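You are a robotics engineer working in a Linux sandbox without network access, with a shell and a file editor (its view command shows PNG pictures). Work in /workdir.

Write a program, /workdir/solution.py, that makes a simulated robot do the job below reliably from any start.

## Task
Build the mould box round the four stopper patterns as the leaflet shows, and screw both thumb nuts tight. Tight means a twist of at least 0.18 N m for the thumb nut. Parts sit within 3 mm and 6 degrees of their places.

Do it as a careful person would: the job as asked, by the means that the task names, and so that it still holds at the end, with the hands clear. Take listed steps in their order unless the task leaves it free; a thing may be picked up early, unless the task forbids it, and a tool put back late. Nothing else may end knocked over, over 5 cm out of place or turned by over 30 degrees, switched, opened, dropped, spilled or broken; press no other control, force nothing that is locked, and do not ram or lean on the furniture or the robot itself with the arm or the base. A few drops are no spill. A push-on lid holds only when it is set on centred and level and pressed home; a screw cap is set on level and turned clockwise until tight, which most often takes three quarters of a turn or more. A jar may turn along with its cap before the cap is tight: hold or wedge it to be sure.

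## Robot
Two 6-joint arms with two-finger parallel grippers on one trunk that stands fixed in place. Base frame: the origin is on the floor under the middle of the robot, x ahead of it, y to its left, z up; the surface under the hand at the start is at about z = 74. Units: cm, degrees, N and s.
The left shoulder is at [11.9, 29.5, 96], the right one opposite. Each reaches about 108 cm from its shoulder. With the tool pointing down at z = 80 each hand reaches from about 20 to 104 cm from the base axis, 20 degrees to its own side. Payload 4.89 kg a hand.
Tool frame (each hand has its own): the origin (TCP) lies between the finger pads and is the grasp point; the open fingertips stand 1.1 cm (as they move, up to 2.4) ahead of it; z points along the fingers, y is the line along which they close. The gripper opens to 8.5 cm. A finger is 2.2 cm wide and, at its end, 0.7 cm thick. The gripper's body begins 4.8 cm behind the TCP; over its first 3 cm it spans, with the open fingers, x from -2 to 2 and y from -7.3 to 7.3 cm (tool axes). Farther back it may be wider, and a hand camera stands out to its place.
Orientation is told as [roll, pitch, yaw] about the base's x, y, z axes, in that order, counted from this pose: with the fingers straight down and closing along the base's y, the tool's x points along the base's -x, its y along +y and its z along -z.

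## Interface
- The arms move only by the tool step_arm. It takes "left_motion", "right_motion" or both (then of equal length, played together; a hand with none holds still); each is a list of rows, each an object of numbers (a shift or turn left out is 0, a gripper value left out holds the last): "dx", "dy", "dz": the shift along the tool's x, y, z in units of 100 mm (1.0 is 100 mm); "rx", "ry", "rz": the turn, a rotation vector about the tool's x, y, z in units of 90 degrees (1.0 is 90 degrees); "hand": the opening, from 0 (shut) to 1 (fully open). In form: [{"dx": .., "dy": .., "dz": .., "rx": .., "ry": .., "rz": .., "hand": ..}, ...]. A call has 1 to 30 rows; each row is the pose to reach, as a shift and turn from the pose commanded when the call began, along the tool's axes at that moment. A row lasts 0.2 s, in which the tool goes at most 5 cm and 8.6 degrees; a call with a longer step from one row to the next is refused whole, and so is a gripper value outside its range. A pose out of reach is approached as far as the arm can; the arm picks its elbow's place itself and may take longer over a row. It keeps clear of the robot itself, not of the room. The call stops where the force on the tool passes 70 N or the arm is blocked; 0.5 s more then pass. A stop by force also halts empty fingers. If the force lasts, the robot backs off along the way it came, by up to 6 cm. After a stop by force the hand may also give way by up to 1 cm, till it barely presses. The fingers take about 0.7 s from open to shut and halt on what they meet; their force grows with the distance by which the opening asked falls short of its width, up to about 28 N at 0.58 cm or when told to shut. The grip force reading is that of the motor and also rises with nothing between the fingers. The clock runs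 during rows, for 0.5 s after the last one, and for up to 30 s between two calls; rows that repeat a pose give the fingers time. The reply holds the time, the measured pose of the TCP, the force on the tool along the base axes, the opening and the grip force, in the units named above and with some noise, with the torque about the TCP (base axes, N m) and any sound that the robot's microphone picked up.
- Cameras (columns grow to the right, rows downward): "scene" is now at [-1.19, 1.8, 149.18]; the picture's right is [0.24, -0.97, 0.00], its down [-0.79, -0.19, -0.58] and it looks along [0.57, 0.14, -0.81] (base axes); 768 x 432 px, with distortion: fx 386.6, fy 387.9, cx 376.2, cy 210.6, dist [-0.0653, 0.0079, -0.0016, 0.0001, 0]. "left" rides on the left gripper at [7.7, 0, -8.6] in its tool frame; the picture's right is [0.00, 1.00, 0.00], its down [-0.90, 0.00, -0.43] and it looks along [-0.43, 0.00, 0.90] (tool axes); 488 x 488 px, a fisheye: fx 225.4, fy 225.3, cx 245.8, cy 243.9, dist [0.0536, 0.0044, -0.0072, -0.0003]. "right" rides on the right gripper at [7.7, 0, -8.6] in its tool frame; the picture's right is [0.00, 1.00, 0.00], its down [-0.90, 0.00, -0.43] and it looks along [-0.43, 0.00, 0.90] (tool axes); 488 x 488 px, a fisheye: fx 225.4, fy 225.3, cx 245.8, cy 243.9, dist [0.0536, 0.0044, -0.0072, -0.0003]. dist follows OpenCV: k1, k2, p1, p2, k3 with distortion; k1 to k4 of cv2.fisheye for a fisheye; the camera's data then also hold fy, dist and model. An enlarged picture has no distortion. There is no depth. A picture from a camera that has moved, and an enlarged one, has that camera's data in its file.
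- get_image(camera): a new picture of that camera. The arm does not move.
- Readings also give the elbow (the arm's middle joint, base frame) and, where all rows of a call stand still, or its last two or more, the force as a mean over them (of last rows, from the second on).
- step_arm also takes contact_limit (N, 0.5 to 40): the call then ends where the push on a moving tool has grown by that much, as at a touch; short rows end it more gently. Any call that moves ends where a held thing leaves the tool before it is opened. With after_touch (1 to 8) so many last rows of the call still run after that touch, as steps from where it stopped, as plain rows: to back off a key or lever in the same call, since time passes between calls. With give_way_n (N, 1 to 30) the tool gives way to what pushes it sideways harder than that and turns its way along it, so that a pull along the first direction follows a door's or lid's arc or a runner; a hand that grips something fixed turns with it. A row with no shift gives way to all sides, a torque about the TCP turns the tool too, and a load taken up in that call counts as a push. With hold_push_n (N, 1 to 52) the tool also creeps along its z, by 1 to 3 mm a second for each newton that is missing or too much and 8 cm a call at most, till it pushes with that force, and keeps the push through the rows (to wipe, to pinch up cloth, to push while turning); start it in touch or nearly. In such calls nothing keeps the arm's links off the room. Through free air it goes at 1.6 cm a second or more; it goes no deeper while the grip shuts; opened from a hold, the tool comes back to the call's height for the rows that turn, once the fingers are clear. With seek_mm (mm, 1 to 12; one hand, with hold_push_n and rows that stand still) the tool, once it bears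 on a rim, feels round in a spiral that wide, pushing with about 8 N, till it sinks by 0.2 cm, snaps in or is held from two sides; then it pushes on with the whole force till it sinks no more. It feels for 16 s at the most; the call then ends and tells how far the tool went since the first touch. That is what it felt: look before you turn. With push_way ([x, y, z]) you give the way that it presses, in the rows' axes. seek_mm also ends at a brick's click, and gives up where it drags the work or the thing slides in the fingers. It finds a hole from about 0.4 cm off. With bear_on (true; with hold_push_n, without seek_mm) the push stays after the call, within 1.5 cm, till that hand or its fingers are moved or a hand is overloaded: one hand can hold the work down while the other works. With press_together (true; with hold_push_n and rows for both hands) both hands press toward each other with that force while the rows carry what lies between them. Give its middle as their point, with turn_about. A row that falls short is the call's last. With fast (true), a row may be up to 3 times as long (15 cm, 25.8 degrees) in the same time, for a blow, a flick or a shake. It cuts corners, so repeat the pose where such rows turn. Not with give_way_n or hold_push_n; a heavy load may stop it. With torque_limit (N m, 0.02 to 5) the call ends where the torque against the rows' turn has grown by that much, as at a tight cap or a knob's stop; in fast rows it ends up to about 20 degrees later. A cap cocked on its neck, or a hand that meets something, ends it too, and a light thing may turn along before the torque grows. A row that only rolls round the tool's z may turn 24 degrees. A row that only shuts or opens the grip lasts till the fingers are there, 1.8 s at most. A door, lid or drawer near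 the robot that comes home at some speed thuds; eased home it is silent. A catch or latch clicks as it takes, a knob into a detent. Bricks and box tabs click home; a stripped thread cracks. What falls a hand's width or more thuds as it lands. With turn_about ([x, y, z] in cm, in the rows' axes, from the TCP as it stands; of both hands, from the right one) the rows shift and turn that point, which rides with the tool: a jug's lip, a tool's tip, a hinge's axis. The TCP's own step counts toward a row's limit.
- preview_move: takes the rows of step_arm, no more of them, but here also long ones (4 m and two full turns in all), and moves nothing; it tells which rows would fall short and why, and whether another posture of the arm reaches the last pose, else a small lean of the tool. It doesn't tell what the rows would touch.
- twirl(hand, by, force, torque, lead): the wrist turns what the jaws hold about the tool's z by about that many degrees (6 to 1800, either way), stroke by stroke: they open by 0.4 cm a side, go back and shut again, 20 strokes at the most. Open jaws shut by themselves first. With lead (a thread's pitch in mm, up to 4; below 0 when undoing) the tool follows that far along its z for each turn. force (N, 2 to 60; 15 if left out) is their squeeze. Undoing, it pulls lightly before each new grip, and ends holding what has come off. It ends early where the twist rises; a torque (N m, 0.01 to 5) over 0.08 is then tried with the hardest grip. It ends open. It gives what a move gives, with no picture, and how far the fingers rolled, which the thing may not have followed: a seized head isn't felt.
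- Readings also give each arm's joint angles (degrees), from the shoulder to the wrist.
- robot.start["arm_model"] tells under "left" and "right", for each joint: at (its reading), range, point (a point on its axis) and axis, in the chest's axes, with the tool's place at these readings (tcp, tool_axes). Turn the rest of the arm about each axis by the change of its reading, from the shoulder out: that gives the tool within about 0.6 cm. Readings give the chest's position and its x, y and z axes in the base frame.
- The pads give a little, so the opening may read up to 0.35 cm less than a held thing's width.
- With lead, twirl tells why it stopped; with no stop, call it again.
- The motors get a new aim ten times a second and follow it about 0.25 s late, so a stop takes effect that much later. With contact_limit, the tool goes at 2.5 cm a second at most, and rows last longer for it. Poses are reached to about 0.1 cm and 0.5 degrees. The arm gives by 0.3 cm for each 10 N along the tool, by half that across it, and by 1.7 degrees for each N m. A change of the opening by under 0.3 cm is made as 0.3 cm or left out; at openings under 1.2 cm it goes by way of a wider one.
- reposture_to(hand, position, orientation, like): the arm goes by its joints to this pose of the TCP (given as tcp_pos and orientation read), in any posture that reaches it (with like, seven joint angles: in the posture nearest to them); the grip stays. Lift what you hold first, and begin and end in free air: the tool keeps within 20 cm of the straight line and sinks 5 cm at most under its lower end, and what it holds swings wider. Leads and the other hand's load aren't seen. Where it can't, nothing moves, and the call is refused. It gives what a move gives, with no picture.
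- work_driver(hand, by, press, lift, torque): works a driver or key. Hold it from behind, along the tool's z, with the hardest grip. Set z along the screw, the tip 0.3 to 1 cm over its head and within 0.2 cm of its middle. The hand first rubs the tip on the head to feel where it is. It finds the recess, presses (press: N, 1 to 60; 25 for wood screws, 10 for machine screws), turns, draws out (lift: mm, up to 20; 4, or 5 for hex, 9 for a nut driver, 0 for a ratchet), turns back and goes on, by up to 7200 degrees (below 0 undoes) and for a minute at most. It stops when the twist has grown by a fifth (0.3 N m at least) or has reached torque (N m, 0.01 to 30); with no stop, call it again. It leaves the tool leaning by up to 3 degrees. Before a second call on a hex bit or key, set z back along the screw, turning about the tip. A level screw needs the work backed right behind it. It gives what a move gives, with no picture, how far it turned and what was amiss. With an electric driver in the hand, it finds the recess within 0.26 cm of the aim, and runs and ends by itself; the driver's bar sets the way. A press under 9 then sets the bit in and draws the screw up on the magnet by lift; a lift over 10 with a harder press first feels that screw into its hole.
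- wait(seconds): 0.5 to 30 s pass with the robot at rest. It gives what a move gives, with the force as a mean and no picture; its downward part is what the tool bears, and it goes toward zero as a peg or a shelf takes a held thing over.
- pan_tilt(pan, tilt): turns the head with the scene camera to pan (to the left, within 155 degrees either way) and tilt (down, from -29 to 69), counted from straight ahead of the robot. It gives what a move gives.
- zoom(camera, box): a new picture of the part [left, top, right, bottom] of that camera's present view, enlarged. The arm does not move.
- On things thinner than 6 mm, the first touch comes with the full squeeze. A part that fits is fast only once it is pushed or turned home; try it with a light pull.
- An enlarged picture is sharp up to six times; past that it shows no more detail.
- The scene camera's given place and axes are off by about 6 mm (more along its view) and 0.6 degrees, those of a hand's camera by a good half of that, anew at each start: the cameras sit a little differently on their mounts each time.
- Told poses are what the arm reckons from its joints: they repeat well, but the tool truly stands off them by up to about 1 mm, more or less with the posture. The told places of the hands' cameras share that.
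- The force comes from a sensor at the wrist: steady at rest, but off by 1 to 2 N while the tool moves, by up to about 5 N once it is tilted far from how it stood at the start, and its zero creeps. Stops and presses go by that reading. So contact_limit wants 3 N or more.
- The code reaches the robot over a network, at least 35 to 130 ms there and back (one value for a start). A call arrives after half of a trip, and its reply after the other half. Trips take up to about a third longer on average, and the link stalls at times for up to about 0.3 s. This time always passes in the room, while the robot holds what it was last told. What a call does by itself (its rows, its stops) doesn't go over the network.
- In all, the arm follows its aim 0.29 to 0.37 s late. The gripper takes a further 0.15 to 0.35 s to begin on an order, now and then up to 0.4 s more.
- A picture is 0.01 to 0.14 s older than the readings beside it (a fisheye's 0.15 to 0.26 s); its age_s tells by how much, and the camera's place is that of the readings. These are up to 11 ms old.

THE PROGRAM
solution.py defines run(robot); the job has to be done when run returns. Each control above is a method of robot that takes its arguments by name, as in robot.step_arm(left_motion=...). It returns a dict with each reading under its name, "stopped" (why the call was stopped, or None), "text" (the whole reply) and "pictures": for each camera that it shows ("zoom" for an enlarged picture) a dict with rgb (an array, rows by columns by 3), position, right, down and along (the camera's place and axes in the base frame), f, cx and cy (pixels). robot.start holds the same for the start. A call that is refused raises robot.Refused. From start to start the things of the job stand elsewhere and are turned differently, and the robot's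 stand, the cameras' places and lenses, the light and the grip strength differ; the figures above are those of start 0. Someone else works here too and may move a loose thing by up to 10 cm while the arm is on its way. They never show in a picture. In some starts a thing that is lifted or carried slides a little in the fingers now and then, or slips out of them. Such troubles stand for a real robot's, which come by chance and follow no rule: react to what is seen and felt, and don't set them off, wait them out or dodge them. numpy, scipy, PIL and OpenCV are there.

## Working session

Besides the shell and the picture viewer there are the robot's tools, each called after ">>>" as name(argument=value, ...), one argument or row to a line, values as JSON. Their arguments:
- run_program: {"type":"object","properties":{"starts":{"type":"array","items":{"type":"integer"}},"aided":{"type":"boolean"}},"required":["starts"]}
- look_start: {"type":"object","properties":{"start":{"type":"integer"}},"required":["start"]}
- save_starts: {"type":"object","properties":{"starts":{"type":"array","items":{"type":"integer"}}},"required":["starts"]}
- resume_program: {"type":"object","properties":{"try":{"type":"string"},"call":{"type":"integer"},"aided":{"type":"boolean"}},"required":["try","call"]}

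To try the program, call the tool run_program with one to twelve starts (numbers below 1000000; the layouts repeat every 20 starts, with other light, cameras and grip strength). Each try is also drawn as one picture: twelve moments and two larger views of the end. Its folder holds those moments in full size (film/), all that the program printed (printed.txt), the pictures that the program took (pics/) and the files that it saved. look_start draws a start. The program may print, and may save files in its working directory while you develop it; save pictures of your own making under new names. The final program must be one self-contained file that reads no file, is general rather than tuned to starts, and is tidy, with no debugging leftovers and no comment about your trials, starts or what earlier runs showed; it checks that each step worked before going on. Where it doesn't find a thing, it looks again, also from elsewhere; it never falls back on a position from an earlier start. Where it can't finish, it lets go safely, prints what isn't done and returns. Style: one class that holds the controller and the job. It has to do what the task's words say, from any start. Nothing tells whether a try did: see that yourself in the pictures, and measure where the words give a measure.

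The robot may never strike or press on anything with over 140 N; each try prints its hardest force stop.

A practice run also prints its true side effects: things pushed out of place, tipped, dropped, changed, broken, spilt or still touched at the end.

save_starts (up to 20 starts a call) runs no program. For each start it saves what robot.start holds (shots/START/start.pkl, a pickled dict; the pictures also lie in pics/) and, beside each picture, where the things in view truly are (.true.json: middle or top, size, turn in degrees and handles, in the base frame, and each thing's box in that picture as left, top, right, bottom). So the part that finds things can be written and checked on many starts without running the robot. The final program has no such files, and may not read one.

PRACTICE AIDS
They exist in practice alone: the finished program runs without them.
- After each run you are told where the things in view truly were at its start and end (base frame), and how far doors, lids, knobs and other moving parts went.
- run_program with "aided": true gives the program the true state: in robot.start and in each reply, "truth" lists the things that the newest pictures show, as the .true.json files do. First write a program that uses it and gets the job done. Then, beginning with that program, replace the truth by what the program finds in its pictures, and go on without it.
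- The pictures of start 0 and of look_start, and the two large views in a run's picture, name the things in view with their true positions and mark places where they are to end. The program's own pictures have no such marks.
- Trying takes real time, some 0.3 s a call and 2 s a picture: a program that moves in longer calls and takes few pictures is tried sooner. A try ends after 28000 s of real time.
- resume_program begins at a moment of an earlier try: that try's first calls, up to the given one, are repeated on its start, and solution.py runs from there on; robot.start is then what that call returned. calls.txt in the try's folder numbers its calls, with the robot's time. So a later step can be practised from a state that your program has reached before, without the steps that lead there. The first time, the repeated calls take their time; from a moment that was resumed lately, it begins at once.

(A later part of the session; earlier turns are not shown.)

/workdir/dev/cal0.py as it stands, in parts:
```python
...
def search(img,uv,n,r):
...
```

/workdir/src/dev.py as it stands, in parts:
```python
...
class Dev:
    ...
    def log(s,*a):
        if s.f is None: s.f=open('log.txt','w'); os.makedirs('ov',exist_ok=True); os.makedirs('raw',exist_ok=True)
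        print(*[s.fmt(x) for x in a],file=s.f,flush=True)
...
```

>>> run_program(
  starts=[0,1,2,4,5,9,10,15,17,3,7,16],
)

```text
start 0: the program ran to its end; ended at 2242 s after 961 calls; force stops 0; side effects: none; picture: runs/014_start0/film.png
truly, at the start (base frame, cm): mould box base middle [51.1, 14.5, 78.8], turned -59.0 degrees; ball stopper pattern middle [77.2, -24.7, 76.2], turned 127.0 degrees; faceted stopper pattern middle [35.1, -18.2, 76.2], turned -7.0 degrees; pointed stopper pattern middle [35.0, 1.4, 76.5], turned 45.0 degrees; drum stopper pattern middle [64.5, 33.5, 76.0], turned -28.0 degrees; locating dome middle [59.2, -16.6, 74.9], turned -88.0 degrees; locating dome middle [66.5, 4.7, 74.9], turned 164.0 degrees; locating dome middle [65.7, -5.9, 74.9], turned 92.0 degrees; locating dome middle [63.6, -19.4, 74.9], turned -20.0 degrees; corner post middle [69.5, 58.6, 77.5], turned 11.0 degrees; corner post middle [93.3, 48.5, 77.5], turned 37.0 degrees; corner post middle [67.9, -1.9, 77.5], turned -134.0 degrees; corner post middle [64.8, 46.2, 77.5], turned 126.0 degrees; long wall middle [50.2, 46.4, 77.5], turned -90.0 degrees; long wall middle [54.6, 46.4, 77.5], turned -90.0 degrees; short wall middle [59.0, 51.2, 77.5], turned -90.0 degrees
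truly, at the end (base frame, cm): mould box base middle [51.1, 14.5, 78.8], turned -59.0 degrees; ball stopper pattern middle [48.5, 18.9, 78.0], turned -112.0 degrees; faceted stopper pattern middle [50.2, 16.0, 78.0], turned 31.0 degrees; pointed stopper pattern middle [52.0, 13.1, 78.3], turned 31.0 degrees; drum stopper pattern middle [53.7, 10.2, 77.8], turned -88.0 degrees; locating dome middle [50.4, 10.2, 76.7], turned -71.0 degrees; locating dome middle [47.0, 16.0, 76.7], turned -132.0 degrees; locating dome middle [51.6, 18.9, 76.7], turned -58.0 degrees; locating dome middle [55.1, 13.0, 76.7], turned -23.0 degrees; corner post middle [43.1, 19.7, 78.3], turned 31.0 degrees; corner post middle [50.4, 24.0, 78.3], turned 121.0 degrees; corner post middle [51.8, 5.0, 78.3], turned -149.0 degrees; corner post middle [59.0, 9.3, 78.3], turned 30.0 degrees; long wall middle [54.7, 16.7, 78.8], turned 121.0 degrees; long wall middle [47.5, 12.4, 78.8], turned -59.0 degrees; short wall middle [55.5, 7.3, 78.8], turned -149.0 degrees
The mould box is built and both thumb nuts are tight.

start 1: the program ran to its end; ended at 1110 s after 588 calls; force stops 0; side effects: none; picture: runs/014_start1/film.png
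truly, at the start (base frame, cm): mould box base middle [72.5, 7.9, 78.8], turned -99.0 degrees; ball stopper pattern middle [63.8, -17.0, 76.2], turned -6.0 degrees; faceted stopper pattern middle [76.6, -14.1, 76.2], turned -30.0 degrees; pointed stopper pattern middle [93.9, -19.4, 76.5], turned -101.0 degrees; drum stopper pattern middle [67.3, -9.7, 76.0], turned 86.0 degrees; locating dome middle [87.7, -11.6, 74.9], turned 137.0 degrees; locating dome middle [69.9, -30.7, 74.9], turned -149.0 degrees; locating dome middle [55.3, -0.1, 74.9], turned -90.0 degrees; locating dome middle [68.5, -22.3, 74.9], turned -168.0 degrees; corner post middle [89.9, 28.1, 77.5], turned -91.0 degrees; corner post middle [86.6, 23.0, 77.5], turned -56.0 degrees; corner post middle [57.3, 16.3, 77.5], turned 52.0 degrees; corner post middle [86.8, 40.9, 77.5], turned 166.0 degrees; long wall middle [64.7, 33.6, 77.5], turned -65.0 degrees; long wall middle [68.7, 35.5, 77.5], turned -65.0 degrees; short wall middle [70.7, 41.7, 77.5], turned -65.0 degrees
truly, at the end (base frame, cm): mould box base middle [72.5, 7.8, 78.8], turned -98.0 degrees; ball stopper pattern middle [73.2, 12.9, 78.0], turned -73.0 degrees; faceted stopper pattern middle [72.7, 9.5, 78.0], turned 82.0 degrees; pointed stopper pattern middle [72.2, 6.2, 78.3], turned -20.0 degrees; drum stopper pattern middle [71.7, 2.7, 77.8], turned 122.0 degrees; locating dome middle [75.6, 10.8, 76.7], turned 114.0 degrees; locating dome middle [74.6, 4.1, 76.7], turned 173.0 degrees; locating dome middle [70.3, 11.6, 76.7], turned -91.0 degrees; locating dome middle [69.3, 4.9, 76.7], turned -177.0 degrees; corner post middle [77.9, 15.7, 78.3], turned -98.0 degrees; corner post middle [75.4, -1.2, 78.3], turned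 -98.0 degrees; corner post middle [67.1, 0.0, 78.3], turned 82.0 degrees; corner post middle [69.6, 16.9, 78.3], turned 172.0 degrees; long wall middle [48.9, 5.7, 74.2], turned -91.0 degrees; long wall middle [76.6, 7.3, 78.8], turned -98.0 degrees; short wall middle [70.7, 41.7, 77.5], turned -65.0 degrees
Stopped: the long wall slipped out of the fingers
Not done: 1 x long wall, 2 x short wall, 1 x clamp bar, 2 x thumb nut, 1 x funnel, tightening the thumb nuts

start 2: the program ran to its end; ended at 1972 s after 898 calls; force stops 0; side effects: none; picture: runs/014_start2/film.png
truly, at the start (base frame, cm): mould box base middle [58.6, 4.9, 78.8], turned -9.0 degrees; ball stopper pattern middle [86.6, -19.1, 76.2], turned -20.0 degrees; faceted stopper pattern middle [79.3, -14.8, 76.2], turned -47.0 degrees; pointed stopper pattern middle [63.6, -22.6, 76.5], turned 24.0 degrees; drum stopper pattern middle [70.6, -32.2, 76.0], turned -136.0 degrees; locating dome middle [95.6, -29.9, 74.9], turned 9.0 degrees; locating dome middle [59.7, -28.4, 74.9], turned 24.0 degrees; locating dome middle [53.5, -31.3, 74.9], turned 95.0 degrees; corner post middle [92.2, 29.7, 77.5], turned -67.0 degrees; corner post middle [97.6, 28.0, 77.5], turned 109.0 degrees; corner post middle [77.7, -4.0, 77.5], turned -116.0 degrees; corner post middle [77.1, 10.4, 77.5], turned -62.0 degrees; long wall middle [56.0, 33.9, 77.5], turned -102.0 degrees; long wall middle [60.3, 33.0, 77.5], turned -102.0 degrees; short wall middle [65.6, 36.8, 77.5], turned -102.0 degrees; short wall middle [63.7, 27.4, 77.5], turned -102.0 degrees
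truly, at the end (base frame, cm): mould box base middle [58.6, 4.9, 78.8], turned -9.0 degrees; ball stopper pattern middle [53.5, 5.7, 78.0], turned -59.0 degrees; faceted stopper pattern middle [56.9, 5.1, 78.0], turned -56.0 degrees; pointed stopper pattern middle [60.2, 4.6, 78.3], turned 15.0 degrees; drum stopper pattern middle [63.6, 4.0, 77.8], turned -146.0 degrees; locating dome middle [55.7, 8.1, 76.7], turned 129.0 degrees; locating dome middle [62.4, 6.9, 76.7], turned 119.0 degrees; locating dome middle [54.8, 2.7, 76.7], turned 105.0 degrees; locating dome middle [61.5, 1.6, 76.7], turned -168.0 degrees; corner post middle [67.7, 7.6, 78.3], turned -10.0 degrees; corner post middle [50.9, 10.4, 78.3], turned -99.0 degrees; corner post middle [49.6, 2.1, 78.3], turned -99.0 degrees; corner post middle [66.3, -0.6, 78.3], turned -99.0 degrees; long wall middle [59.3, 9.0, 78.8], turned 171.0 degrees; long wall middle [58.0, 0.7, 78.8], turned 171.0 degrees; short wall middle [67.0, 3.5, 78.8], turned 81.0 degrees
The mould box is built and both thumb nuts are tight.

start 4: the program ran to its end; ended at 1570 s after 794 calls; force stops 0; side effects: none; picture: runs/014_start4/film.png
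truly, at the start (base frame, cm): mould box base middle [67.0, 14.5, 78.8], turned -90.0 degrees; ball stopper pattern middle [63.4, -26.0, 76.2], turned 3.0 degrees; faceted stopper pattern middle [50.9, 17.7, 76.2], turned -168.0 degrees; pointed stopper pattern middle [59.7, -1.6, 76.5], turned -158.0 degrees; drum stopper pattern middle [80.5, -9.0, 76.0], turned 69.0 degrees; locating dome middle [81.4, -1.2, 74.9], turned 103.0 degrees; locating dome middle [68.2, -16.9, 74.9], turned 20.0 degrees; locating dome middle [74.8, -1.8, 74.9], turned 72.0 degrees; locating dome middle [87.5, -17.5, 74.9], turned -84.0 degrees; corner post middle [95.9, 45.8, 77.5], turned -136.0 degrees; corner post middle [51.4, 33.3, 77.5], turned 70.0 degrees; corner post middle [76.4, 5.8, 77.5], turned -178.0 degrees; corner post middle [86.7, 41.8, 77.5], turned 158.0 degrees; long wall middle [68.0, 40.4, 77.5], turned -78.0 degrees; long wall middle [72.3, 41.3, 77.5], turned -78.0 degrees; short wall middle [75.6, 46.9, 77.5], turned -78.0 degrees
truly, at the end (base frame, cm): mould box base middle [67.0, 14.5, 78.8], turned -90.0 degrees; ball stopper pattern middle [67.0, 19.5, 78.0], turned 93.0 degrees; faceted stopper pattern middle [67.0, 16.2, 78.0], turned 135.0 degrees; pointed stopper pattern middle [67.0, 12.8, 78.3], turned -172.0 degrees; drum stopper pattern middle [67.0, 9.4, 77.8], turned 128.0 degrees; locating dome middle [69.7, 11.1, 76.7], turned -168.0 degrees; locating dome middle [64.3, 17.9, 76.7], turned 53.0 degrees; locating dome middle [69.7, 17.9, 76.7], turned 113.0 degrees; locating dome middle [64.3, 11.1, 76.7], turned -104.0 degrees; corner post middle [71.2, 23.0, 78.3], turned 179.0 degrees; corner post middle [62.8, 6.0, 78.3], turned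 90.0 degrees; corner post middle [62.8, 23.0, 78.3], turned 180.0 degrees; corner post middle [71.2, 6.0, 78.3], turned 90.0 degrees; long wall middle [62.8, 14.4, 78.8], turned -90.0 degrees; long wall middle [71.2, 14.4, 78.8], turned -90.0 degrees; short wall middle [48.5, -2.3, 74.2], turned 151.0 degrees
Stopped: the fingers missed the short wall
Not done: 1 x short wall, 1 x clamp bar, 2 x thumb nut, 1 x funnel, tightening the thumb nuts

start 5: the program ran to its end; ended at 2467 s after 1136 calls; force stops 0; side effects: none; picture: runs/014_start5/film.png
truly, at the start (base frame, cm): mould box base middle [60.5, 3.6, 78.8], turned 154.0 degrees; ball stopper pattern middle [85.2, -26.9, 76.2], turned -108.0 degrees; faceted stopper pattern middle [65.4, -23.7, 76.2], turned 83.0 degrees; pointed stopper pattern middle [57.0, -33.4, 76.5], turned 106.0 degrees; drum stopper pattern middle [65.9, -17.3, 76.0], turned -128.0 degrees; locating dome middle [71.1, -14.3, 74.9], turned -162.0 degrees; locating dome middle [98.4, -32.4, 74.9], turned -142.0 degrees; locating dome middle [82.0, -14.5, 74.9], turned 86.0 degrees; locating dome middle [72.1, -33.7, 74.9], turned 105.0 degrees; corner post middle [82.3, 14.9, 77.5], turned -164.0 degrees; corner post middle [57.0, 19.4, 77.5], turned 36.0 degrees; corner post middle [81.8, 41.2, 77.5], turned -19.0 degrees; corner post middle [78.9, -2.8, 77.5], turned 101.0 degrees; long wall middle [68.8, 27.0, 77.5], turned -90.0 degrees; long wall middle [73.2, 27.0, 77.5], turned -90.0 degrees; short wall middle [77.6, 31.8, 77.5], turned -90.0 degrees
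truly, at the end (base frame, cm): mould box base middle [60.4, 3.5, 78.8], turned 154.0 degrees; ball stopper pattern middle [65.0, 1.3, 78.0], turned 152.0 degrees; faceted stopper pattern middle [61.9, 2.8, 78.0], turned 154.0 degrees; pointed stopper pattern middle [58.9, 4.3, 78.3], turned 36.0 degrees; drum stopper pattern middle [55.8, 5.8, 77.8], turned -170.0 degrees; locating dome middle [56.2, 2.6, 76.7], turned -113.0 degrees; locating dome middle [64.7, 4.4, 76.7], turned -138.0 degrees; locating dome middle [58.6, 7.5, 76.7], turned 102.0 degrees; locating dome middle [62.3, -0.4, 76.7], turned 168.0 degrees; corner post middle [66.2, -4.0, 78.3], turned -116.0 degrees; corner post middle [54.7, 11.0, 78.3], turned 154.0 degrees; corner post middle [70.0, 3.6, 78.3], turned -116.0 degrees; corner post middle [50.9, 3.5, 78.3], turned 154.0 degrees; long wall middle [58.6, -0.3, 78.8], turned 154.0 degrees; long wall middle [62.4, 7.3, 78.8], turned -26.0 degrees; short wall middle [52.8, 7.3, 78.8], turned -117.0 degrees
The mould box is built and both thumb nuts are tight.

start 9: the program ran to its end; ended at 2047 s after 891 calls; force stops 0; side effects: none; picture: runs/014_start9/film.png
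truly, at the start (base frame, cm): mould box base middle [56.0, 17.3, 78.8], turned 4.0 degrees; ball stopper pattern middle [58.4, -12.0, 76.2], turned 108.0 degrees; faceted stopper pattern middle [81.6, 15.4, 76.2], turned -3.0 degrees; pointed stopper pattern middle [70.6, 5.9, 76.5], turned -32.0 degrees; drum stopper pattern middle [58.1, -0.7, 76.0], turned -24.0 degrees; locating dome middle [75.5, -30.0, 74.9], turned -23.0 degrees; locating dome middle [54.3, -17.9, 74.9], turned -126.0 degrees; locating dome middle [76.4, 7.9, 74.9], turned 150.0 degrees; locating dome middle [75.8, -19.5, 74.9], turned -55.0 degrees; corner post middle [107.3, 43.8, 77.5], turned 159.0 degrees; corner post middle [100.3, 38.8, 77.5], turned 132.0 degrees; corner post middle [87.6, 44.3, 77.5], turned -119.0 degrees; corner post middle [72.4, 51.0, 77.5], turned -147.0 degrees; long wall middle [67.6, 37.1, 77.5], turned -91.0 degrees; long wall middle [72.0, 37.0, 77.5], turned -91.0 degrees; short wall middle [76.5, 41.7, 77.5], turned -91.0 degrees
truly, at the end (base frame, cm): mould box base middle [56.0, 17.4, 78.8], turned 4.0 degrees; ball stopper pattern middle [50.8, 17.1, 78.0], turned 142.0 degrees; faceted stopper pattern middle [54.2, 17.2, 78.0], turned 48.0 degrees; pointed stopper pattern middle [57.6, 17.5, 78.3], turned -14.0 degrees; drum stopper pattern middle [61.0, 17.7, 77.8], turned 9.0 degrees; locating dome middle [52.7, 14.5, 76.7], turned 71.0 degrees; locating dome middle [52.4, 19.9, 76.7], turned -168.0 degrees; locating dome middle [59.2, 20.3, 76.7], turned 79.0 degrees; locating dome middle [59.5, 14.9, 76.7], turned 38.0 degrees; corner post middle [64.7, 13.7, 78.3], turned -176.0 degrees; corner post middle [47.8, 12.7, 78.3], turned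 -176.0 degrees; corner post middle [47.2, 21.0, 78.3], turned -86.0 degrees; corner post middle [64.2, 22.1, 78.3], turned -87.0 degrees; long wall middle [56.3, 13.2, 78.8], turned -176.0 degrees; long wall middle [55.8, 21.6, 78.8], turned 4.0 degrees; short wall middle [47.5, 16.8, 78.8], turned 94.0 degrees
The mould box is built and both thumb nuts are tight.

start 10: the program ran to its end; ended at 1401 s after 804 calls; force stops 0; side effects: none; picture: runs/014_start10/film.png
truly, at the start (base frame, cm): mould box base middle [71.1, 1.2, 78.8], turned -87.0 degrees; ball stopper pattern middle [53.8, -31.2, 76.2], turned -79.0 degrees; faceted stopper pattern middle [52.9, -38.4, 76.2], turned 161.0 degrees; pointed stopper pattern middle [67.6, -25.7, 76.5], turned -119.0 degrees; drum stopper pattern middle [81.2, -24.7, 76.0], turned 73.0 degrees; locating dome middle [80.3, -14.4, 74.9], turned 17.0 degrees; locating dome middle [81.0, -9.6, 74.9], turned 14.0 degrees; locating dome middle [76.8, -19.2, 74.9], turned -136.0 degrees; corner post middle [103.5, 25.8, 77.5], turned -24.0 degrees; corner post middle [91.1, 30.7, 77.5], turned -82.0 degrees; corner post middle [61.3, 35.2, 77.5], turned -121.0 degrees; corner post middle [58.2, -5.3, 77.5], turned 156.0 degrees; long wall middle [71.2, 29.4, 77.5], turned -110.0 degrees; long wall middle [75.4, 27.9, 77.5], turned -110.0 degrees; short wall middle [81.1, 30.9, 77.5], turned -110.0 degrees; short wall middle [77.9, 21.9, 77.5], turned -110.0 degrees
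truly, at the end (base frame, cm): mould box base middle [71.1, 1.2, 78.8], turned -87.0 degrees; ball stopper pattern middle [70.9, 6.2, 78.0], turned 14.0 degrees; faceted stopper pattern middle [71.1, 2.9, 78.0], turned 48.0 degrees; pointed stopper pattern middle [71.3, -0.5, 78.3], turned -37.0 degrees; drum stopper pattern middle [71.3, -3.9, 77.8], turned -163.0 degrees; locating dome middle [68.6, -2.3, 76.7], turned -70.0 degrees; locating dome middle [74.0, -2.1, 76.7], turned 1.0 degrees; locating dome middle [68.2, 4.5, 76.7], turned -133.0 degrees; corner post middle [108.3, 20.7, 75.2], turned 115.0 degrees; corner post middle [75.8, -7.1, 78.3], turned -87.0 degrees; corner post middle [66.6, 9.5, 78.3], turned -87.0 degrees; corner post middle [67.3, -7.5, 78.3], turned 93.0 degrees; long wall middle [71.2, 29.4, 77.5], turned -110.0 degrees; long wall middle [75.4, 27.9, 77.5], turned -110.0 degrees; short wall middle [81.1, 30.9, 77.5], turned -110.0 degrees; short wall middle [77.9, 21.9, 77.5], turned -110.0 degrees
Stopped: no corner post was found
Not done: 1 x corner post, 2 x long wall, 2 x short wall, 1 x clamp bar, 2 x thumb nut, 1 x funnel, tightening the thumb nuts

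start 15: the program ran to its end; ended at 2100 s after 957 calls; force stops 0; side effects: none; picture: runs/014_start15/film.png
truly, at the start (base frame, cm): mould box base middle [49.6, 12.5, 78.8], turned -83.0 degrees; ball stopper pattern middle [62.9, 9.0, 76.2], turned 175.0 degrees; faceted stopper pattern middle [71.6, -4.2, 76.2], turned 123.0 degrees; pointed stopper pattern middle [63.9, -21.1, 76.5], turned 72.0 degrees; drum stopper pattern middle [54.8, -33.2, 76.0], turned 87.0 degrees; locating dome middle [37.4, -16.1, 74.9], turned -151.0 degrees; locating dome middle [49.2, -22.2, 74.9], turned 46.0 degrees; locating dome middle [44.8, -12.9, 74.9], turned -8.0 degrees; locating dome middle [68.1, 4.9, 74.9], turned 51.0 degrees; corner post middle [91.9, 49.6, 77.5], turned 89.0 degrees; corner post middle [78.7, 45.5, 77.5], turned 122.0 degrees; corner post middle [42.3, 30.7, 77.5], turned -166.0 degrees; corner post middle [69.7, 22.2, 77.5], turned 171.0 degrees; long wall middle [63.1, 40.4, 77.5], turned -98.0 degrees; long wall middle [67.4, 39.8, 77.5], turned -98.0 degrees; short wall middle [72.4, 43.9, 77.5], turned -98.0 degrees
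truly, at the end (base frame, cm): mould box base middle [49.5, 12.5, 78.8], turned -83.0 degrees; ball stopper pattern middle [48.9, 17.6, 78.0], turned 107.0 degrees; faceted stopper pattern middle [49.3, 14.2, 78.0], turned 97.0 degrees; pointed stopper pattern middle [49.7, 10.8, 78.3], turned 131.0 degrees; drum stopper pattern middle [50.1, 7.4, 77.8], turned -146.0 degrees; locating dome middle [52.6, 9.5, 76.7], turned -162.0 degrees; locating dome middle [51.8, 16.2, 76.7], turned 38.0 degrees; locating dome middle [47.2, 8.8, 76.7], turned 42.0 degrees; locating dome middle [46.4, 15.6, 76.7], turned 73.0 degrees; corner post middle [54.8, 4.6, 78.3], turned 97.0 degrees; corner post middle [46.4, 3.6, 78.3], turned 96.0 degrees; corner post middle [52.7, 21.5, 78.3], turned -172.0 degrees; corner post middle [44.4, 20.4, 78.3], turned -173.0 degrees; long wall middle [53.8, 13.0, 78.8], turned 97.0 degrees; long wall middle [45.4, 12.0, 78.8], turned 97.0 degrees; short wall middle [48.6, 21.0, 78.8], turned -173.0 degrees
Stopped: the left hand met something
Not done: 1 x thumb nut, 1 x funnel, tightening the thumb nuts

start 17: the program ran to its end; ended at 1994 s after 949 calls; force stops 0; side effects: none; picture: runs/014_start17/film.png
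truly, at the start (base frame, cm): mould box base middle [67.0, 19.5, 78.8], turned -90.0 degrees; ball stopper pattern middle [95.4, -7.5, 76.2], turned 70.0 degrees; faceted stopper pattern middle [51.4, 25.8, 76.2], turned -107.0 degrees; pointed stopper pattern middle [80.4, -5.1, 76.5], turned -115.0 degrees; drum stopper pattern middle [51.4, 5.3, 76.0], turned 134.0 degrees; locating dome middle [72.9, -7.4, 74.9], turned 159.0 degrees; locating dome middle [53.0, 16.9, 74.9], turned -169.0 degrees; locating dome middle [57.6, -9.0, 74.9], turned -178.0 degrees; locating dome middle [82.8, 3.9, 74.9], turned 72.0 degrees; corner post middle [76.3, 28.0, 77.5], turned -10.0 degrees; corner post middle [52.4, 41.8, 77.5], turned -139.0 degrees; corner post middle [98.7, 49.4, 77.5], turned -19.0 degrees; corner post middle [56.2, 29.3, 77.5], turned -174.0 degrees; long wall middle [66.2, 47.0, 77.5], turned -103.0 degrees; long wall middle [70.5, 46.0, 77.5], turned -103.0 degrees; short wall middle [75.8, 49.7, 77.5], turned -103.0 degrees
truly, at the end (base frame, cm): 
Stopped: the left hand met something
Not done: 1 x clamp bar, 2 x thumb nut, 1 x funnel, tightening the thumb nuts

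start 3: the program ran to its end; ended at 2271 s after 1093 calls; force stops 0; side effects: none; picture: runs/014_start3/film.png
truly, at the start (base frame, cm): mould box base middle [59.6, 10.8, 78.8], turned -90.0 degrees; ball stopper pattern middle [57.9, -31.1, 76.2], turned -151.0 degrees; faceted stopper pattern middle [52.3, -8.0, 76.2], turned -11.0 degrees; pointed stopper pattern middle [37.2, 3.6, 76.5], turned 1.0 degrees; drum stopper pattern middle [45.8, -13.2, 76.0], turned 24.0 degrees; locating dome middle [46.6, 9.6, 74.9], turned -125.0 degrees; locating dome middle [40.5, -13.0, 74.9], turned 2.0 degrees; locating dome middle [40.3, 10.7, 74.9], turned -16.0 degrees; locating dome middle [57.4, -6.2, 74.9], turned -109.0 degrees; corner post middle [43.4, 31.8, 77.5], turned -89.0 degrees; corner post middle [72.9, 24.6, 77.5], turned -25.0 degrees; corner post middle [39.2, 19.6, 77.5], turned -39.0 degrees; corner post middle [84.8, 46.9, 77.5], turned -104.0 degrees; long wall middle [55.1, 41.3, 77.5], turned -86.0 degrees; long wall middle [59.5, 41.6, 77.5], turned -86.0 degrees; short wall middle [63.6, 46.7, 77.5], turned -86.0 degrees
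truly, at the end (base frame, cm): mould box base middle [59.5, 10.8, 78.8], turned -90.0 degrees; ball stopper pattern middle [59.5, 16.0, 78.0], turned 93.0 degrees; faceted stopper pattern middle [59.5, 12.6, 78.0], turned 46.0 degrees; pointed stopper pattern middle [59.5, 9.1, 78.3], turned -58.0 degrees; drum stopper pattern middle [59.5, 5.7, 77.8], turned -117.0 degrees; locating dome middle [56.8, 14.2, 76.7], turned -94.0 degrees; locating dome middle [56.9, 7.4, 76.7], turned -28.0 degrees; locating dome middle [62.2, 14.2, 76.7], turned 179.0 degrees; locating dome middle [62.2, 7.5, 76.7], turned -83.0 degrees; corner post middle [63.8, 2.4, 78.3], turned -89.0 degrees; corner post middle [63.7, 19.4, 78.3], turned -89.0 degrees; corner post middle [55.4, 2.3, 78.3], turned 1.0 degrees; corner post middle [55.3, 19.3, 78.3], turned -90.0 degrees; long wall middle [55.3, 10.8, 78.8], turned 90.0 degrees; long wall middle [63.7, 10.8, 78.8], turned 90.0 degrees; short wall middle [59.6, 2.3, 78.8], turned -180.0 degrees
The mould box is built and both thumb nuts are tight.

start 7: the program ran to its end; ended at 677 s after 385 calls; force stops 0; side effects: none; picture: runs/014_start7/film.png
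truly, at the start (base frame, cm): mould box base middle [52.3, 5.5, 78.8], turned 89.0 degrees; ball stopper pattern middle [66.0, -39.6, 76.2], turned -157.0 degrees; faceted stopper pattern middle [58.5, -19.2, 76.2], turned -129.0 degrees; pointed stopper pattern middle [79.2, -17.3, 76.5], turned -59.0 degrees; drum stopper pattern middle [61.3, -31.4, 76.0], turned 156.0 degrees; locating dome middle [80.4, -29.3, 74.9], turned 141.0 degrees; locating dome middle [43.3, -31.2, 74.9], turned -139.0 degrees; locating dome middle [42.2, -0.5, 74.9], turned -54.0 degrees; locating dome middle [77.5, -10.6, 74.9], turned 103.0 degrees; corner post middle [44.7, 28.9, 77.5], turned -87.0 degrees; corner post middle [63.0, 14.7, 77.5], turned 6.0 degrees; corner post middle [63.2, 49.8, 77.5], turned 71.0 degrees; corner post middle [89.9, 30.2, 77.5], turned 26.0 degrees; long wall middle [58.1, 31.7, 77.5], turned -88.0 degrees; long wall middle [62.5, 31.8, 77.5], turned -88.0 degrees; short wall middle [66.7, 36.7, 77.5], turned -88.0 degrees
truly, at the end (base frame, cm): mould box base middle [52.3, 5.5, 78.8], turned 89.0 degrees; ball stopper pattern middle [52.2, 0.3, 78.0], turned -68.0 degrees; faceted stopper pattern middle [52.3, 3.7, 78.0], turned -46.0 degrees; pointed stopper pattern middle [52.3, 7.1, 78.3], turned 15.0 degrees; drum stopper pattern middle [52.4, 10.6, 77.8], turned -115.0 degrees; locating dome middle [65.9, -12.0, 74.7], turned -95.0 degrees; locating dome middle [49.5, 2.1, 76.7], turned -35.0 degrees; locating dome middle [49.6, 8.9, 76.7], turned -55.0 degrees; locating dome middle [54.9, 2.0, 76.7], turned -90.0 degrees; corner post middle [44.7, 28.9, 77.5], turned -87.0 degrees; corner post middle [63.0, 14.7, 77.5], turned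 6.0 degrees; corner post middle [63.2, 49.8, 77.5], turned 71.0 degrees; corner post middle [89.9, 30.2, 77.5], turned 26.0 degrees; long wall middle [58.1, 31.7, 77.5], turned -88.0 degrees; long wall middle [62.5, 31.8, 77.5], turned -88.0 degrees; short wall middle [66.7, 36.7, 77.5], turned -88.0 degrees
Stopped: the right hand met something
Not done: 1 x locating dome, 4 x corner post, 2 x long wall, 2 x short wall, 1 x clamp bar, 2 x thumb nut, 1 x funnel, tightening the thumb nuts

start 16: the program ran to its end; ended at 1775 s after 870 calls; force stops 0; side effects: none; picture: runs/014_start16/film.png
truly, at the start (base frame, cm): mould box base middle [64.5, 7.0, 78.8], turned -175.0 degrees; ball stopper pattern middle [60.0, -6.8, 76.2], turned -55.0 degrees; faceted stopper pattern middle [57.7, -15.8, 76.2], turned 119.0 degrees; pointed stopper pattern middle [63.9, -22.4, 76.5], turned -27.0 degrees; drum stopper pattern middle [52.7, -28.2, 76.0], turned 52.0 degrees; locating dome middle [76.5, -19.2, 74.9], turned -105.0 degrees; locating dome middle [87.8, -32.9, 74.9], turned -88.0 degrees; locating dome middle [89.0, -24.8, 74.9], turned 32.0 degrees; locating dome middle [88.2, -19.6, 74.9], turned 22.0 degrees; corner post middle [93.1, 33.7, 77.5], turned -54.0 degrees; corner post middle [76.7, 45.1, 77.5], turned 19.0 degrees; corner post middle [54.4, 20.5, 77.5], turned 141.0 degrees; corner post middle [64.3, 24.3, 77.5], turned 105.0 degrees; long wall middle [68.8, 27.0, 77.5], turned -90.0 degrees; long wall middle [73.2, 27.0, 77.5], turned -90.0 degrees; short wall middle [77.6, 31.8, 77.5], turned -90.0 degrees
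truly, at the end (base frame, cm): mould box base middle [64.5, 7.1, 78.8], turned -176.0 degrees; ball stopper pattern middle [69.5, 7.4, 78.0], turned -105.0 degrees; faceted stopper pattern middle [66.2, 7.2, 78.0], turned -176.0 degrees; pointed stopper pattern middle [62.7, 7.0, 78.3], turned 146.0 degrees; drum stopper pattern middle [59.4, 6.7, 77.8], turned 57.0 degrees; locating dome middle [60.9, 9.5, 76.7], turned -59.0 degrees; locating dome middle [67.6, 10.0, 76.7], turned 6.0 degrees; locating dome middle [61.3, 4.1, 76.7], turned 67.0 degrees; locating dome middle [68.1, 4.6, 76.7], turned 116.0 degrees; corner post middle [56.3, 2.2, 78.3], turned -85.0 degrees; corner post middle [73.2, 3.5, 78.3], turned 4.0 degrees; corner post middle [72.7, 11.9, 78.3], turned -176.0 degrees; corner post middle [55.7, 10.7, 78.3], turned 94.0 degrees; long wall middle [64.8, 2.9, 78.8], turned 4.0 degrees; long wall middle [64.1, 11.3, 78.8], turned -176.0 degrees; short wall middle [72.9, 7.6, 78.8], turned 94.0 degrees
Stopped: the thumb nut is not where it was
Not done: 1 x thumb nut, 1 x funnel, tightening the thumb nuts
```

```bash
cd /workdir; cp -r src src_v4; cat > dev/drops.py <<'E'
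import sys,re,glob,os
runs=sorted([r for a in sys.argv[1:] if not a.startswith('-') for r in glob.glob(f'runs/{a}')],key=lambda r:(r[:8],int(r.split('start')[1])))
kinds=[a[1:] for a in sys.argv[1:] if a.startswith('-')]
short=lambda s:re.sub(r'(\.\d)\d',r'\1',s)
good=bad=0
for r in runs:
    L=open(r+'/log.txt').read().split('\n'); out=[]; cur=None; kind=''; call=0; skip=False
    for l in L:
        if l.startswith('   . '): call=int(l.split()[1])
        if l.startswith('====='): kind=l[6:].split(' [')[0]
        if l.startswith('DROP') or (l.startswith('TROUBLE') and cur is None):
            cur=[kind,f'c{call}']; out.append(cur)
            if l.startswith('DROP'): cur.append('DROP'); skip=True; continue
            skip=False
        if cur is None: continue
        if l.startswith('TROUBLE'):
            if skip: skip=False; continue
            m=re.search(r"Error\(.(.*).\)",l)[1]
            cur.append(f'!{call}:'+re.sub(r'the (\w+ )?(pattern|dome|post|wall|bar|nut|funnel)|the ','',m).strip()[:18])
        elif l.startswith('located'):
            m=re.search(r'\[(\d+),.*?(\d+)\] (none|(\S+) tilt (\S+) yaw (\S+))',l)
            s=f'#{m[2]}'+('none' if m[3]=='none' else short(m[4])+f't{float(m[5]):.0f}')
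            if cur[-1][0]=='#' and '[' in cur[-1] and '[' in s: cur.pop()
            cur.append(s)
        elif l.startswith('plan'):
            m=re.search(r'(left|right) (\S+) pitch (\S+) slant (\S+) edge (\S+) steps (\S+) room (\S+) cost (\S+) direct (\S+)',l)
            w=re.search(r'ROUGH w (\S+)',l)
            p=f'P({m[1][0]} '+('DRAG' if 'DRAG' in l else 'R'+w[1] if w else 'edge' if m[5]=='True' else f'p{float(m[3]):.0f} s{m[4]}')+f' r{float(m[7]):.1f}{" D" if m[9]=="True" else ""})'
            if p!=cur[-1]: cur.append(p)
        elif l.startswith('SLIDE'): cur.append('SLIDE')
        elif 'fit seated' in l and float(l.split()[-1])>.6: cur.append('OK'); cur=None
    print('##',r[5:],len(out),'events')
    for c in out:
        n=sum(x[0]=='!' or 'none' in x for x in c)
        if os.environ.get('BAD') and n<int(os.environ['BAD']) and c[-1]=='OK': continue
        if not kinds or any(k in c[0] for k in kinds): print('  ',' '.join(c)[:int(os.environ.get('W',420))])
E
BAD=1 W=520 python dev/drops.py '014*'
```

```text
## 014_start0 10 events
   locating dome c266 !266:slipped out of fin #111[63.5,-19.3,74.8]t0 P(r p-0 s0 r1.8 D) OK
   corner post c440 !440:slipped out of fin #173[93.2,48.5,77.5]t0 P(l R2.00 r0.6) P(l p-0 s0 r4.0 D) OK
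   long wall c635 !635:slipped out of fin #240[55.2,39.5,76.0]t90 P(l edge r0.8 D) !662:fingers missed #250[54.6,39.5,76.0]t90 P(l edge r0.8 D) !689:fingers missed #260[53.8,39.6,76.0]t90 P(l edge r0.4 D) OK
   clamp bar c758 DROP #283[51.1,14.5,82.3]t0 P(l p-0 s0 r3.3 D)
## 014_start1 4 events
   long wall c505 !505:slipped out of fin #192[49.4,6.2,74.2]t90 P(r edge r2.9 D) !533:slipped out of fin #203[49.5,5.7,74.2]t90 P(r edge r2.9 D) !559:fingers missed #213[49.2,5.8,74.2]t90 P(l edge r4.1 D) !587:slipped out of fin
## 014_start2 7 events
   thumb nut c735 DROP #267[65.7,-12.6,74.7]t0 P(r p-0 s0 r4.2 D) !762:slipped out of fin #278[72.4,-22.1,74.7]t0 P(r p0 s0 r4.8 D) OK
## 014_start3 11 events
   drum pattern c138 !138:is not where it wa #68[54.2,-9.4,76.3]t0 P(l p0 s0 r1.6 D) SLIDE OK
   locating dome c370 !370:slipped out of fin #148[57.5,-4.5,74.7]t88 P(r p-0 s0 r5.7 D) SLIDE OK
   locating dome c478 !478:slipped out of fin #184[44.2,6.0,74.7]t95 P(l p95 s-45 r2.1) P(l p-0 s0 r3.9 D) OK
   corner post c590 !590:slipped out of fin #223[43.1,31.4,77.5]t0 P(l p0 s0 r8.0 D)
   thumb nut c862 DROP #314[88.3,55.0,76.3]t16 #318none #346[30.7,-41.7,75.4]t90 P(r p-0 s0 r2.2 D) OK
## 014_start4 7 events
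   faceted pattern c174 !174:slipped out of fin #79[56.7,17.1,76.3]t0 P(l p-0 s0 r1.6 D) OK
   locating dome c320 !320:slipped out of fin #133[87.3,-17.3,74.9]t0 P(r p-0 s0 r2.4 D) OK
   corner post c393 !393:slipped out of fin #160[76.5,5.7,77.5]t0 P(l p-0 s0 r2.3 D) OK
   short wall c635 DROP #244[70.7,34.9,76.0]t90 P(l edge r0.4) !662:fingers missed #254[70.4,35.0,75.9]t90 P(l edge r0.3) SLIDE P(l p-0 s0 r6.5 D) !711:is not where it wa #270[48.5,-2.6,74.3]t87 P(r edge r4.0 D) !739:fingers missed #280[47.8,-3.6,74.3]t90 P(r edge r5.1 D) !766:fingers missed #290[48.1,-2.9,74.3]t90 P(r edge r4.8 D) !793:fingers missed
## 014_start5 10 events
   locating dome c395 !395:is not where it wa #155[61.7,-11.6,74.7]t90 P(r p90 s-45 r1.6) P(r p-0 s0 r4.2 D) OK
   corner post c514 DROP #194[94.5,-55.2,77.6]t26 #198none #226[47.8,-12.1,75.0]t90 P(l p-0 s0 r2.5 D) OK
   long wall c761 DROP #285[68.9,25.0,78.5]t0 #289none #293none #321[60.5,0.9,79.0]t138 P(r R6.00 r0.3) !859:slipped out of fin #333[47.2,-12.7,74.2]t90 P(r edge r2.5 D) SLIDE OK
## 014_start7 3 events
   locating dome c311 !311:right hand met som #128[65.8,-11.9,74.7]t91 P(r R1.38 r0.3) !335:right hand met som #138[65.8,-11.9,74.7]t92 P(r R1.38 r0.3) !359:right hand met som #148[65.8,-11.9,74.7]t91 P(r R1.38 r0.3) !383:right hand met som
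## 014_start9 6 events
   corner post c359 !359:slipped out of fin #142[100.0,38.8,77.5]t0 P(l p0 s15 r2.2) P(l p-0 s0 r5.2 D) SLIDE OK
   funnel c790 DROP #285[58.,-2.2,75.4]t62 P(l p62 s-15 r5.9 D) !856:did not go home P(l p-0 s0 r5.3 D) OK
## 014_start10 3 events
   corner post c444 DROP #166[109.0,21.7,77.8]t0 #170none #194[107.8,20.8,75.5]t90 #198none #222[107.8,20.8,75.4]t90 #226none !580:no corner post was #250[108.3,20.6,75.]t90 #254none #258none #262none !657:no corner post was #286[108.3,20.6,75.]t90 #290none #294none #298none !734:no corner post was #322[108.2,20.7,75.2]t90 #326none #330none !802:no corner post was
## 014_start15 7 events
   pointed pattern c120 !120:slipped out of fin #59[61.3,-25.1,75.3]t84 P(r p-84 s45 r0.5) P(r p-0 s0 r4.6 D) OK
   long wall c510 DROP #192[67.3,39.5,78.3]t0 #196none #200none #204[72.0,39.1,78.6]t0 P(l R0.41 r0.3) !553:slipped out of fin #215[71.6,39.1,78.8]t166 P(l R0.41 r0.4) P(l p-0 s0 r4.9 D) OK
   short wall c628 !628:left hand met some #241[72.3,34.1,77.4]t172 P(l R7.22 r0.5) !646:is not where it wa #250[73.0,43.7,77.3]t6 P(l p0 s0 r3.2 D) !665:is not where it wa #259[71.7,34.2,77.3]t175 P(l p0 s0 r3.0 D) SLIDE OK
   short wall c715 !715:slipped out of fin #278[55.3,37.8,74.3]t90 P(l edge r3.9 D) SLIDE OK
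   thumb nut c845 DROP #323[48.2,14.9,83.6]t0 P(l R2.72 r0.5) !873:slipped out of fin #334[52.0,12.6,76.4]t180 P(l p180 s-45 r-0.1) !893:left hand met some #343[52.0,12.6,76.4]t180 P(l p180 s45 r-0.1) !914:left hand met some #352[52.0,12.6,76.4]t180 P(l p-180 s-45 r-0.1) !935:left hand met some #361[52.0,12.6,76.4]t180 P(l p180 s-45 r-0.1) !956:left hand met some
## 014_start16 7 events
   thumb nut c785 DROP #283[58.3,-33.5,74.6]t180 P(r p-180 s-45 r2.2) !805:is not where it wa #293[58.3,-33.5,74.6]t180 P(r p-180 s-45 r2.4) !826:is not where it wa #303[58.3,-33.6,74.6]t180 P(r p180 s-45 r2.2) !847:is not where it wa #313[58.3,-33.6,74.6]t177 P(r p-176 s-45 r2.2) !868:is not where it wa
## 014_start17 8 events
   pointed pattern c179 !179:is not where it wa #81[62.9,-4.4,76.2]t0 P(l p-0 s0 r2.7 D) OK
   short wall c722 !722:is not where it wa #263[75.8,49.9,77.4]t175 P(l p-0 s0 r3.2 D)
   clamp bar c852 DROP #314[76.7,19.4,74.4]t0 P(l p0 s0 r-0.1 D) !875:left hand met some #324[76.6,19.4,74.7]t13 P(l p-0 s0 r-0.1 D) !896:left hand met some #329[76.7,19.4,74.7]t11 #333none #337[76.7,19.4,74.4]t0 P(l p-0 s-30 r-0.1 D) !927:left hand met some #347[76.6,19.4,74.7]t9 P(l p-0 s-30 r-0.1 D) !948:left hand met some
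```

```bash
cd /workdir && awk '/\. 520 /,/\. 534 /' runs/014_start1/log.txt | grep -v "   rest" | cut -c1-230; echo; awk '/\. 552 /,/\. 560 /' runs/014_start1/log.txt | grep -v "   rest" | cut -c1-230; echo; awk '/\. 731 /,/\. 740 /' runs/014_start4/log.txt | grep -v "   rest" | cut -c1-230
```

```text
   . 552 r t1022 n13 {'contact_limit': 6} [49.58,0.79,76.87] [0.,0.3,89.2] e [0.02,0.02,-0.] F [-0.2,0.1,0.2] M [-0.04,-0.01,0.03] w 7.42 0.10  
  fit part #205 long wall [46.65,5.91,74.23] yaw 89.43 d [0.11,-0.,0.04] [0.,-0.02,0.] q 0.86 sup 0.98
   . 554 r t1023 n5 {'contact_limit': 6} [49.58,0.87,76.26] [0.1,-0.2,89.7] e [-0.02,-0.02,0.] F [-0.3,0.2,0.5] M [-0.06,-0.05,0.02] w 7.42 0.10  
   . 555 r t1027 n13 {'contact_limit': 4} [49.62,0.89,75.44] [0.,-0.2,89.7] e [0.02,0.,0.18] F [-0.4,0.7,1.] M [-0.13,-0.06,0.03] w 7.45 0.30 STOP stopped in row 13 (right hand): touch 
   . 556 r t1029 n5  [49.6,0.87,75.97] [0.1,-0.2,89.7] e [-0.02,-0.02,0.03] F [-0.5,0.2,-0.5] M [-0.06,-0.05,0.01] w 7.42 0.10  
   . 557 r t1031 n1  [49.75,0.92,76.44] [0.3,-0.1,89.2] e [0.14,0.04,0.49] F [0.2,-1.3,10.9] M [-0.17,0.36,0.01] w 5.04 4.60  
   . 558 r t1032 n1  [49.77,0.93,76.45] [0.5,-0.1,89.2] e [0.09,0.04,0.08] F [-0.1,-0.1,-0.5] M [0.01,0.01,0.] w 5.87 0.10  
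   . 559 r t1034 n6  [49.65,0.89,78.94] [0.1,-0.1,89.2] e [-0.07,-0.01,-0.45] F [-0.1,0.,-0.5] M [-0.04,0.,0.01] w 5.87 0.10  
TROUBLE LookupError('the fingers missed the long wall')
   . 560 r t1035 n2  [49.58,0.9,86.44] [0.,-0.2,89.2] e [-0.12,-0.,-0.05] F [0.2,0.4,-0.4] M [-0.09,0.02,0.] w 5.87 0.10  
```

```bash
cd /workdir && cat > dev/seg.sh <<'E'
#!/bin/bash
# seg.sh RUN from to
awk -v a=$2 -v b=$3 '/^   \. /{c=$2} c>=a && c<=b' /workdir/runs/$1/log.txt | grep -v "   rest" | sed "s/{'contact_limit': /cl/; s/stopped in row/row/; s/ (\(left\|right\) hand)//; s/  */ /g" | cut -c1-${W:-200}
E
chmod +x dev/seg.sh; dev/seg.sh 014_start1 526 533; echo; dev/seg.sh 014_start1 580 587; echo; dev/seg.sh 014_start4 733 737;  dev/seg.sh 014_start4 760 764; echo;  dev/seg.sh 014_start0 656 660
```

```text
 . 527 r t958 n5 cl6} [49.35,1.42,76.31] [0.,0.1,88.5] e [-0.05,0.,0.02] F [-0.2,0.4,1.1] M [-0.08,-0.02,0.01] w 7.42 0.10 
 . 528 r t961 n13 cl4} [49.38,1.42,75.43] [0.,0.,88.5] e [-0.02,0.,0.14] F [-0.2,-0.1,3.9] M [-0.11,0.06,0.04] w 7.45 0.80 
 . 529 r t963 n6 [49.35,1.43,75.94] [0.,0.1,88.5] e [-0.05,0.01,-0.05] F [-0.1,0.3,-0.5] M [-0.06,-0.01,0.02] w 7.42 0.10 
 . 530 r t964 n1 [49.35,1.43,75.94] [0.,0.1,88.5] e [-0.03,0.01,-0.03] F [-0.2,0.4,-0.5] M [-0.04,-0.01,0.03] w 6.01 27.20 
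 fit held #195 long wall [52.53,6.37,74.14] yaw -91.50 d [-0.08,-0.12,-0.01] [-0.,-0.03,-0.02] q 0.00 sup 0.98
 fit held #195 long wall [52.53,6.37,74.14] yaw -91.50 d [-0.,-0.,-0.] [-0.,-0.,-0.01] q 0.00 sup 0.98
 . 532 r t966 n6 cl20} [49.4,1.4,78.88] [0.,0.1,88.5] e [0.02,-0.01,-0.08] F [-0.3,0.3,-1.2] M [-0.07,-0.03,0.01] w 6.01 26.10 
 . 533 r t968 n16 [49.73,1.01,90.8] [4.,-0.3,84.6] e [-4.08,3.98,-14.59] F [-0.4,0.6,-0.4] M [-0.11,-0.02,0.] w 5.00 0.10 STOP row 4: the held thing left the tool; 
TROUBLE LookupError('the long wall slipped out of the fingers')

 . 580 l t1096 n13 cl6} [49.5,10.76,76.81] [-0.1,0.3,-91.4] e [0.04,0.01,-0.06] F [-0.5,0.1,-0.5] M [-0.01,-0.07,-0.01] w 7.42 0.10 
 fit part #215 long wall [46.37,5.86,74.23] yaw 88.75 d [0.05,-0.,0.03] [-0.,-0.,-0.] q 0.89 sup 0.97
 . 582 l t1097 n4 cl6} [49.59,10.86,76.2] [-0.1,-0.2,-91.4] e [0.11,0.06,-0.06] F [-0.5,0.5,-0.7] M [-0.03,-0.08,0.] w 7.42 0.20 
 . 583 l t1100 n13 cl4} [49.57,10.88,75.42] [-0.1,-0.1,-91.4] e [0.09,0.08,0.16] F [-0.6,0.3,0.3] M [-0.01,-0.08,0.01] w 7.42 0.10 STOP row 13: touch 
 . 584 l t1102 n5 [49.56,10.82,75.9] [-0.1,-0.2,-91.4] e [-0.01,-0.06,-0.01] F [-0.3,0.2,-1.] M [0.,-0.04,-0.02] w 7.42 0.00 
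 . 585 l t1104 n1 [49.61,10.8,76.2] [0.1,-0.2,-90.9] e [0.04,-0.06,0.29] F [0.4,1.2,6.6] M [-0.04,0.17,0.] w 5.80 23.20 
 fit held #216 long wall [46.46,5.88,74.29] yaw 88.73 d [0.02,0.07,-0.09] [0.26,-0.35,0.09] q 0.00 sup 1.00
 fit held #216 long wall [46.45,5.88,74.28] yaw 88.68 d [0.,-0.01,-0.01] [-0.01,-0.05,0.09] q 0.00 sup 1.00
 . 587 l t1105 n6 cl20} [49.52,10.88,76.98] [0.3,-0.1,-91.] e [-0.06,0.04,-2.15] F [-0.6,0.1,-0.5] M [0.03,-0.08,-0.02] w 4.93 0.10 STOP row 3: the held thing left the tool; 
TROUBLE LookupError('the long wall slipped out of the fingers')

 . 734 r t1396 n6 cl6} [45.94,-0.94,76.4] [-2.9,-0.4,-31.5] e [0.05,-0.02,-0.02] F [-0.3,0.,-0.5] M [0.,-0.06,0.03] w 7.49 0.00 
 . 735 r t1400 n13 cl4} [45.95,-0.94,75.65] [-2.7,-0.1,-31.5] e [0.08,0.03,0.23] F [-0.6,0.,0.3] M [-0.01,-0.08,0.03] w 7.49 0.30 STOP row 13: touch 
 . 736 r t1401 n5 [45.95,-0.91,76.14] [-2.8,-0.1,-31.5] e [-0.01,0.01,-0.02] F [-0.4,0.3,-0.7] M [-0.04,-0.08,0.01] w 7.49 0.10 
 . 737 r t1403 n1 [45.94,-0.9,76.3] [-3.1,0.1,-31.4] e [-0.02,0.02,0.14] F [-0.8,1.,2.5] M [-0.12,-0.13,0.03] w 5.00 0.10 
 . 761 r t1473 n5 cl6} [50.4,-4.99,76.29] [0.3,-0.2,150.7] e [-0.03,-0.,-0.04] F [-1.,0.3,-0.6] M [-0.03,-0.15,0.01] w 7.38 0.00 
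 . 762 r t1477 n13 cl4} [50.39,-5.01,75.49] [0.2,-0.1,150.7] e [-0.04,-0.02,0.16] F [-1.,0.1,1.7] M [0.,-0.16,0.02] w 7.38 0.70 
 . 763 r t1478 n6 [50.46,-4.99,75.96] [0.1,-0.1,150.2] e [0.03,-0.,-0.07] F [-1.2,0.5,-1.] M [-0.07,-0.18,0.] w 7.38 0.00 
 . 764 r t1481 n1 [50.49,-4.97,76.42] [-1.1,0.,150.3] e [0.05,0.02,0.41] F [-3.3,-1.1,10.6] M [0.24,-0.24,0.04] w 4.87 7.40 

 . 657 l t1172 n5 cl6} [55.14,34.47,78.16] [0.,-0.1,89.3] e [-0.01,-0.03,0.08] F [-0.5,0.4,0.2] M [-0.02,-0.04,0.03] w 7.43 0.00 
 . 658 l t1175 n13 cl4} [55.15,34.48,77.1] [0.,-0.1,89.3] e [0.,-0.02,0.02] F [-0.2,0.,0.1] M [0.03,0.01,0.01] w 7.43 0.00 
 . 659 l t1177 n6 [55.18,34.49,77.79] [0.,-0.1,88.8] e [0.03,-0.01,0.01] F [-0.2,0.3,-0.8] M [-0.02,-0.01,0.] w 7.43 0.10 
 . 660 l t1179 n1 [55.19,34.44,77.98] [0.1,-0.1,88.8] e [0.03,-0.06,0.2] F [-0.2,0.2,0.9] M [-0.01,0.05,0.02] w 5.04 0.10 STOP row 1: the held thing left the tool; 
```

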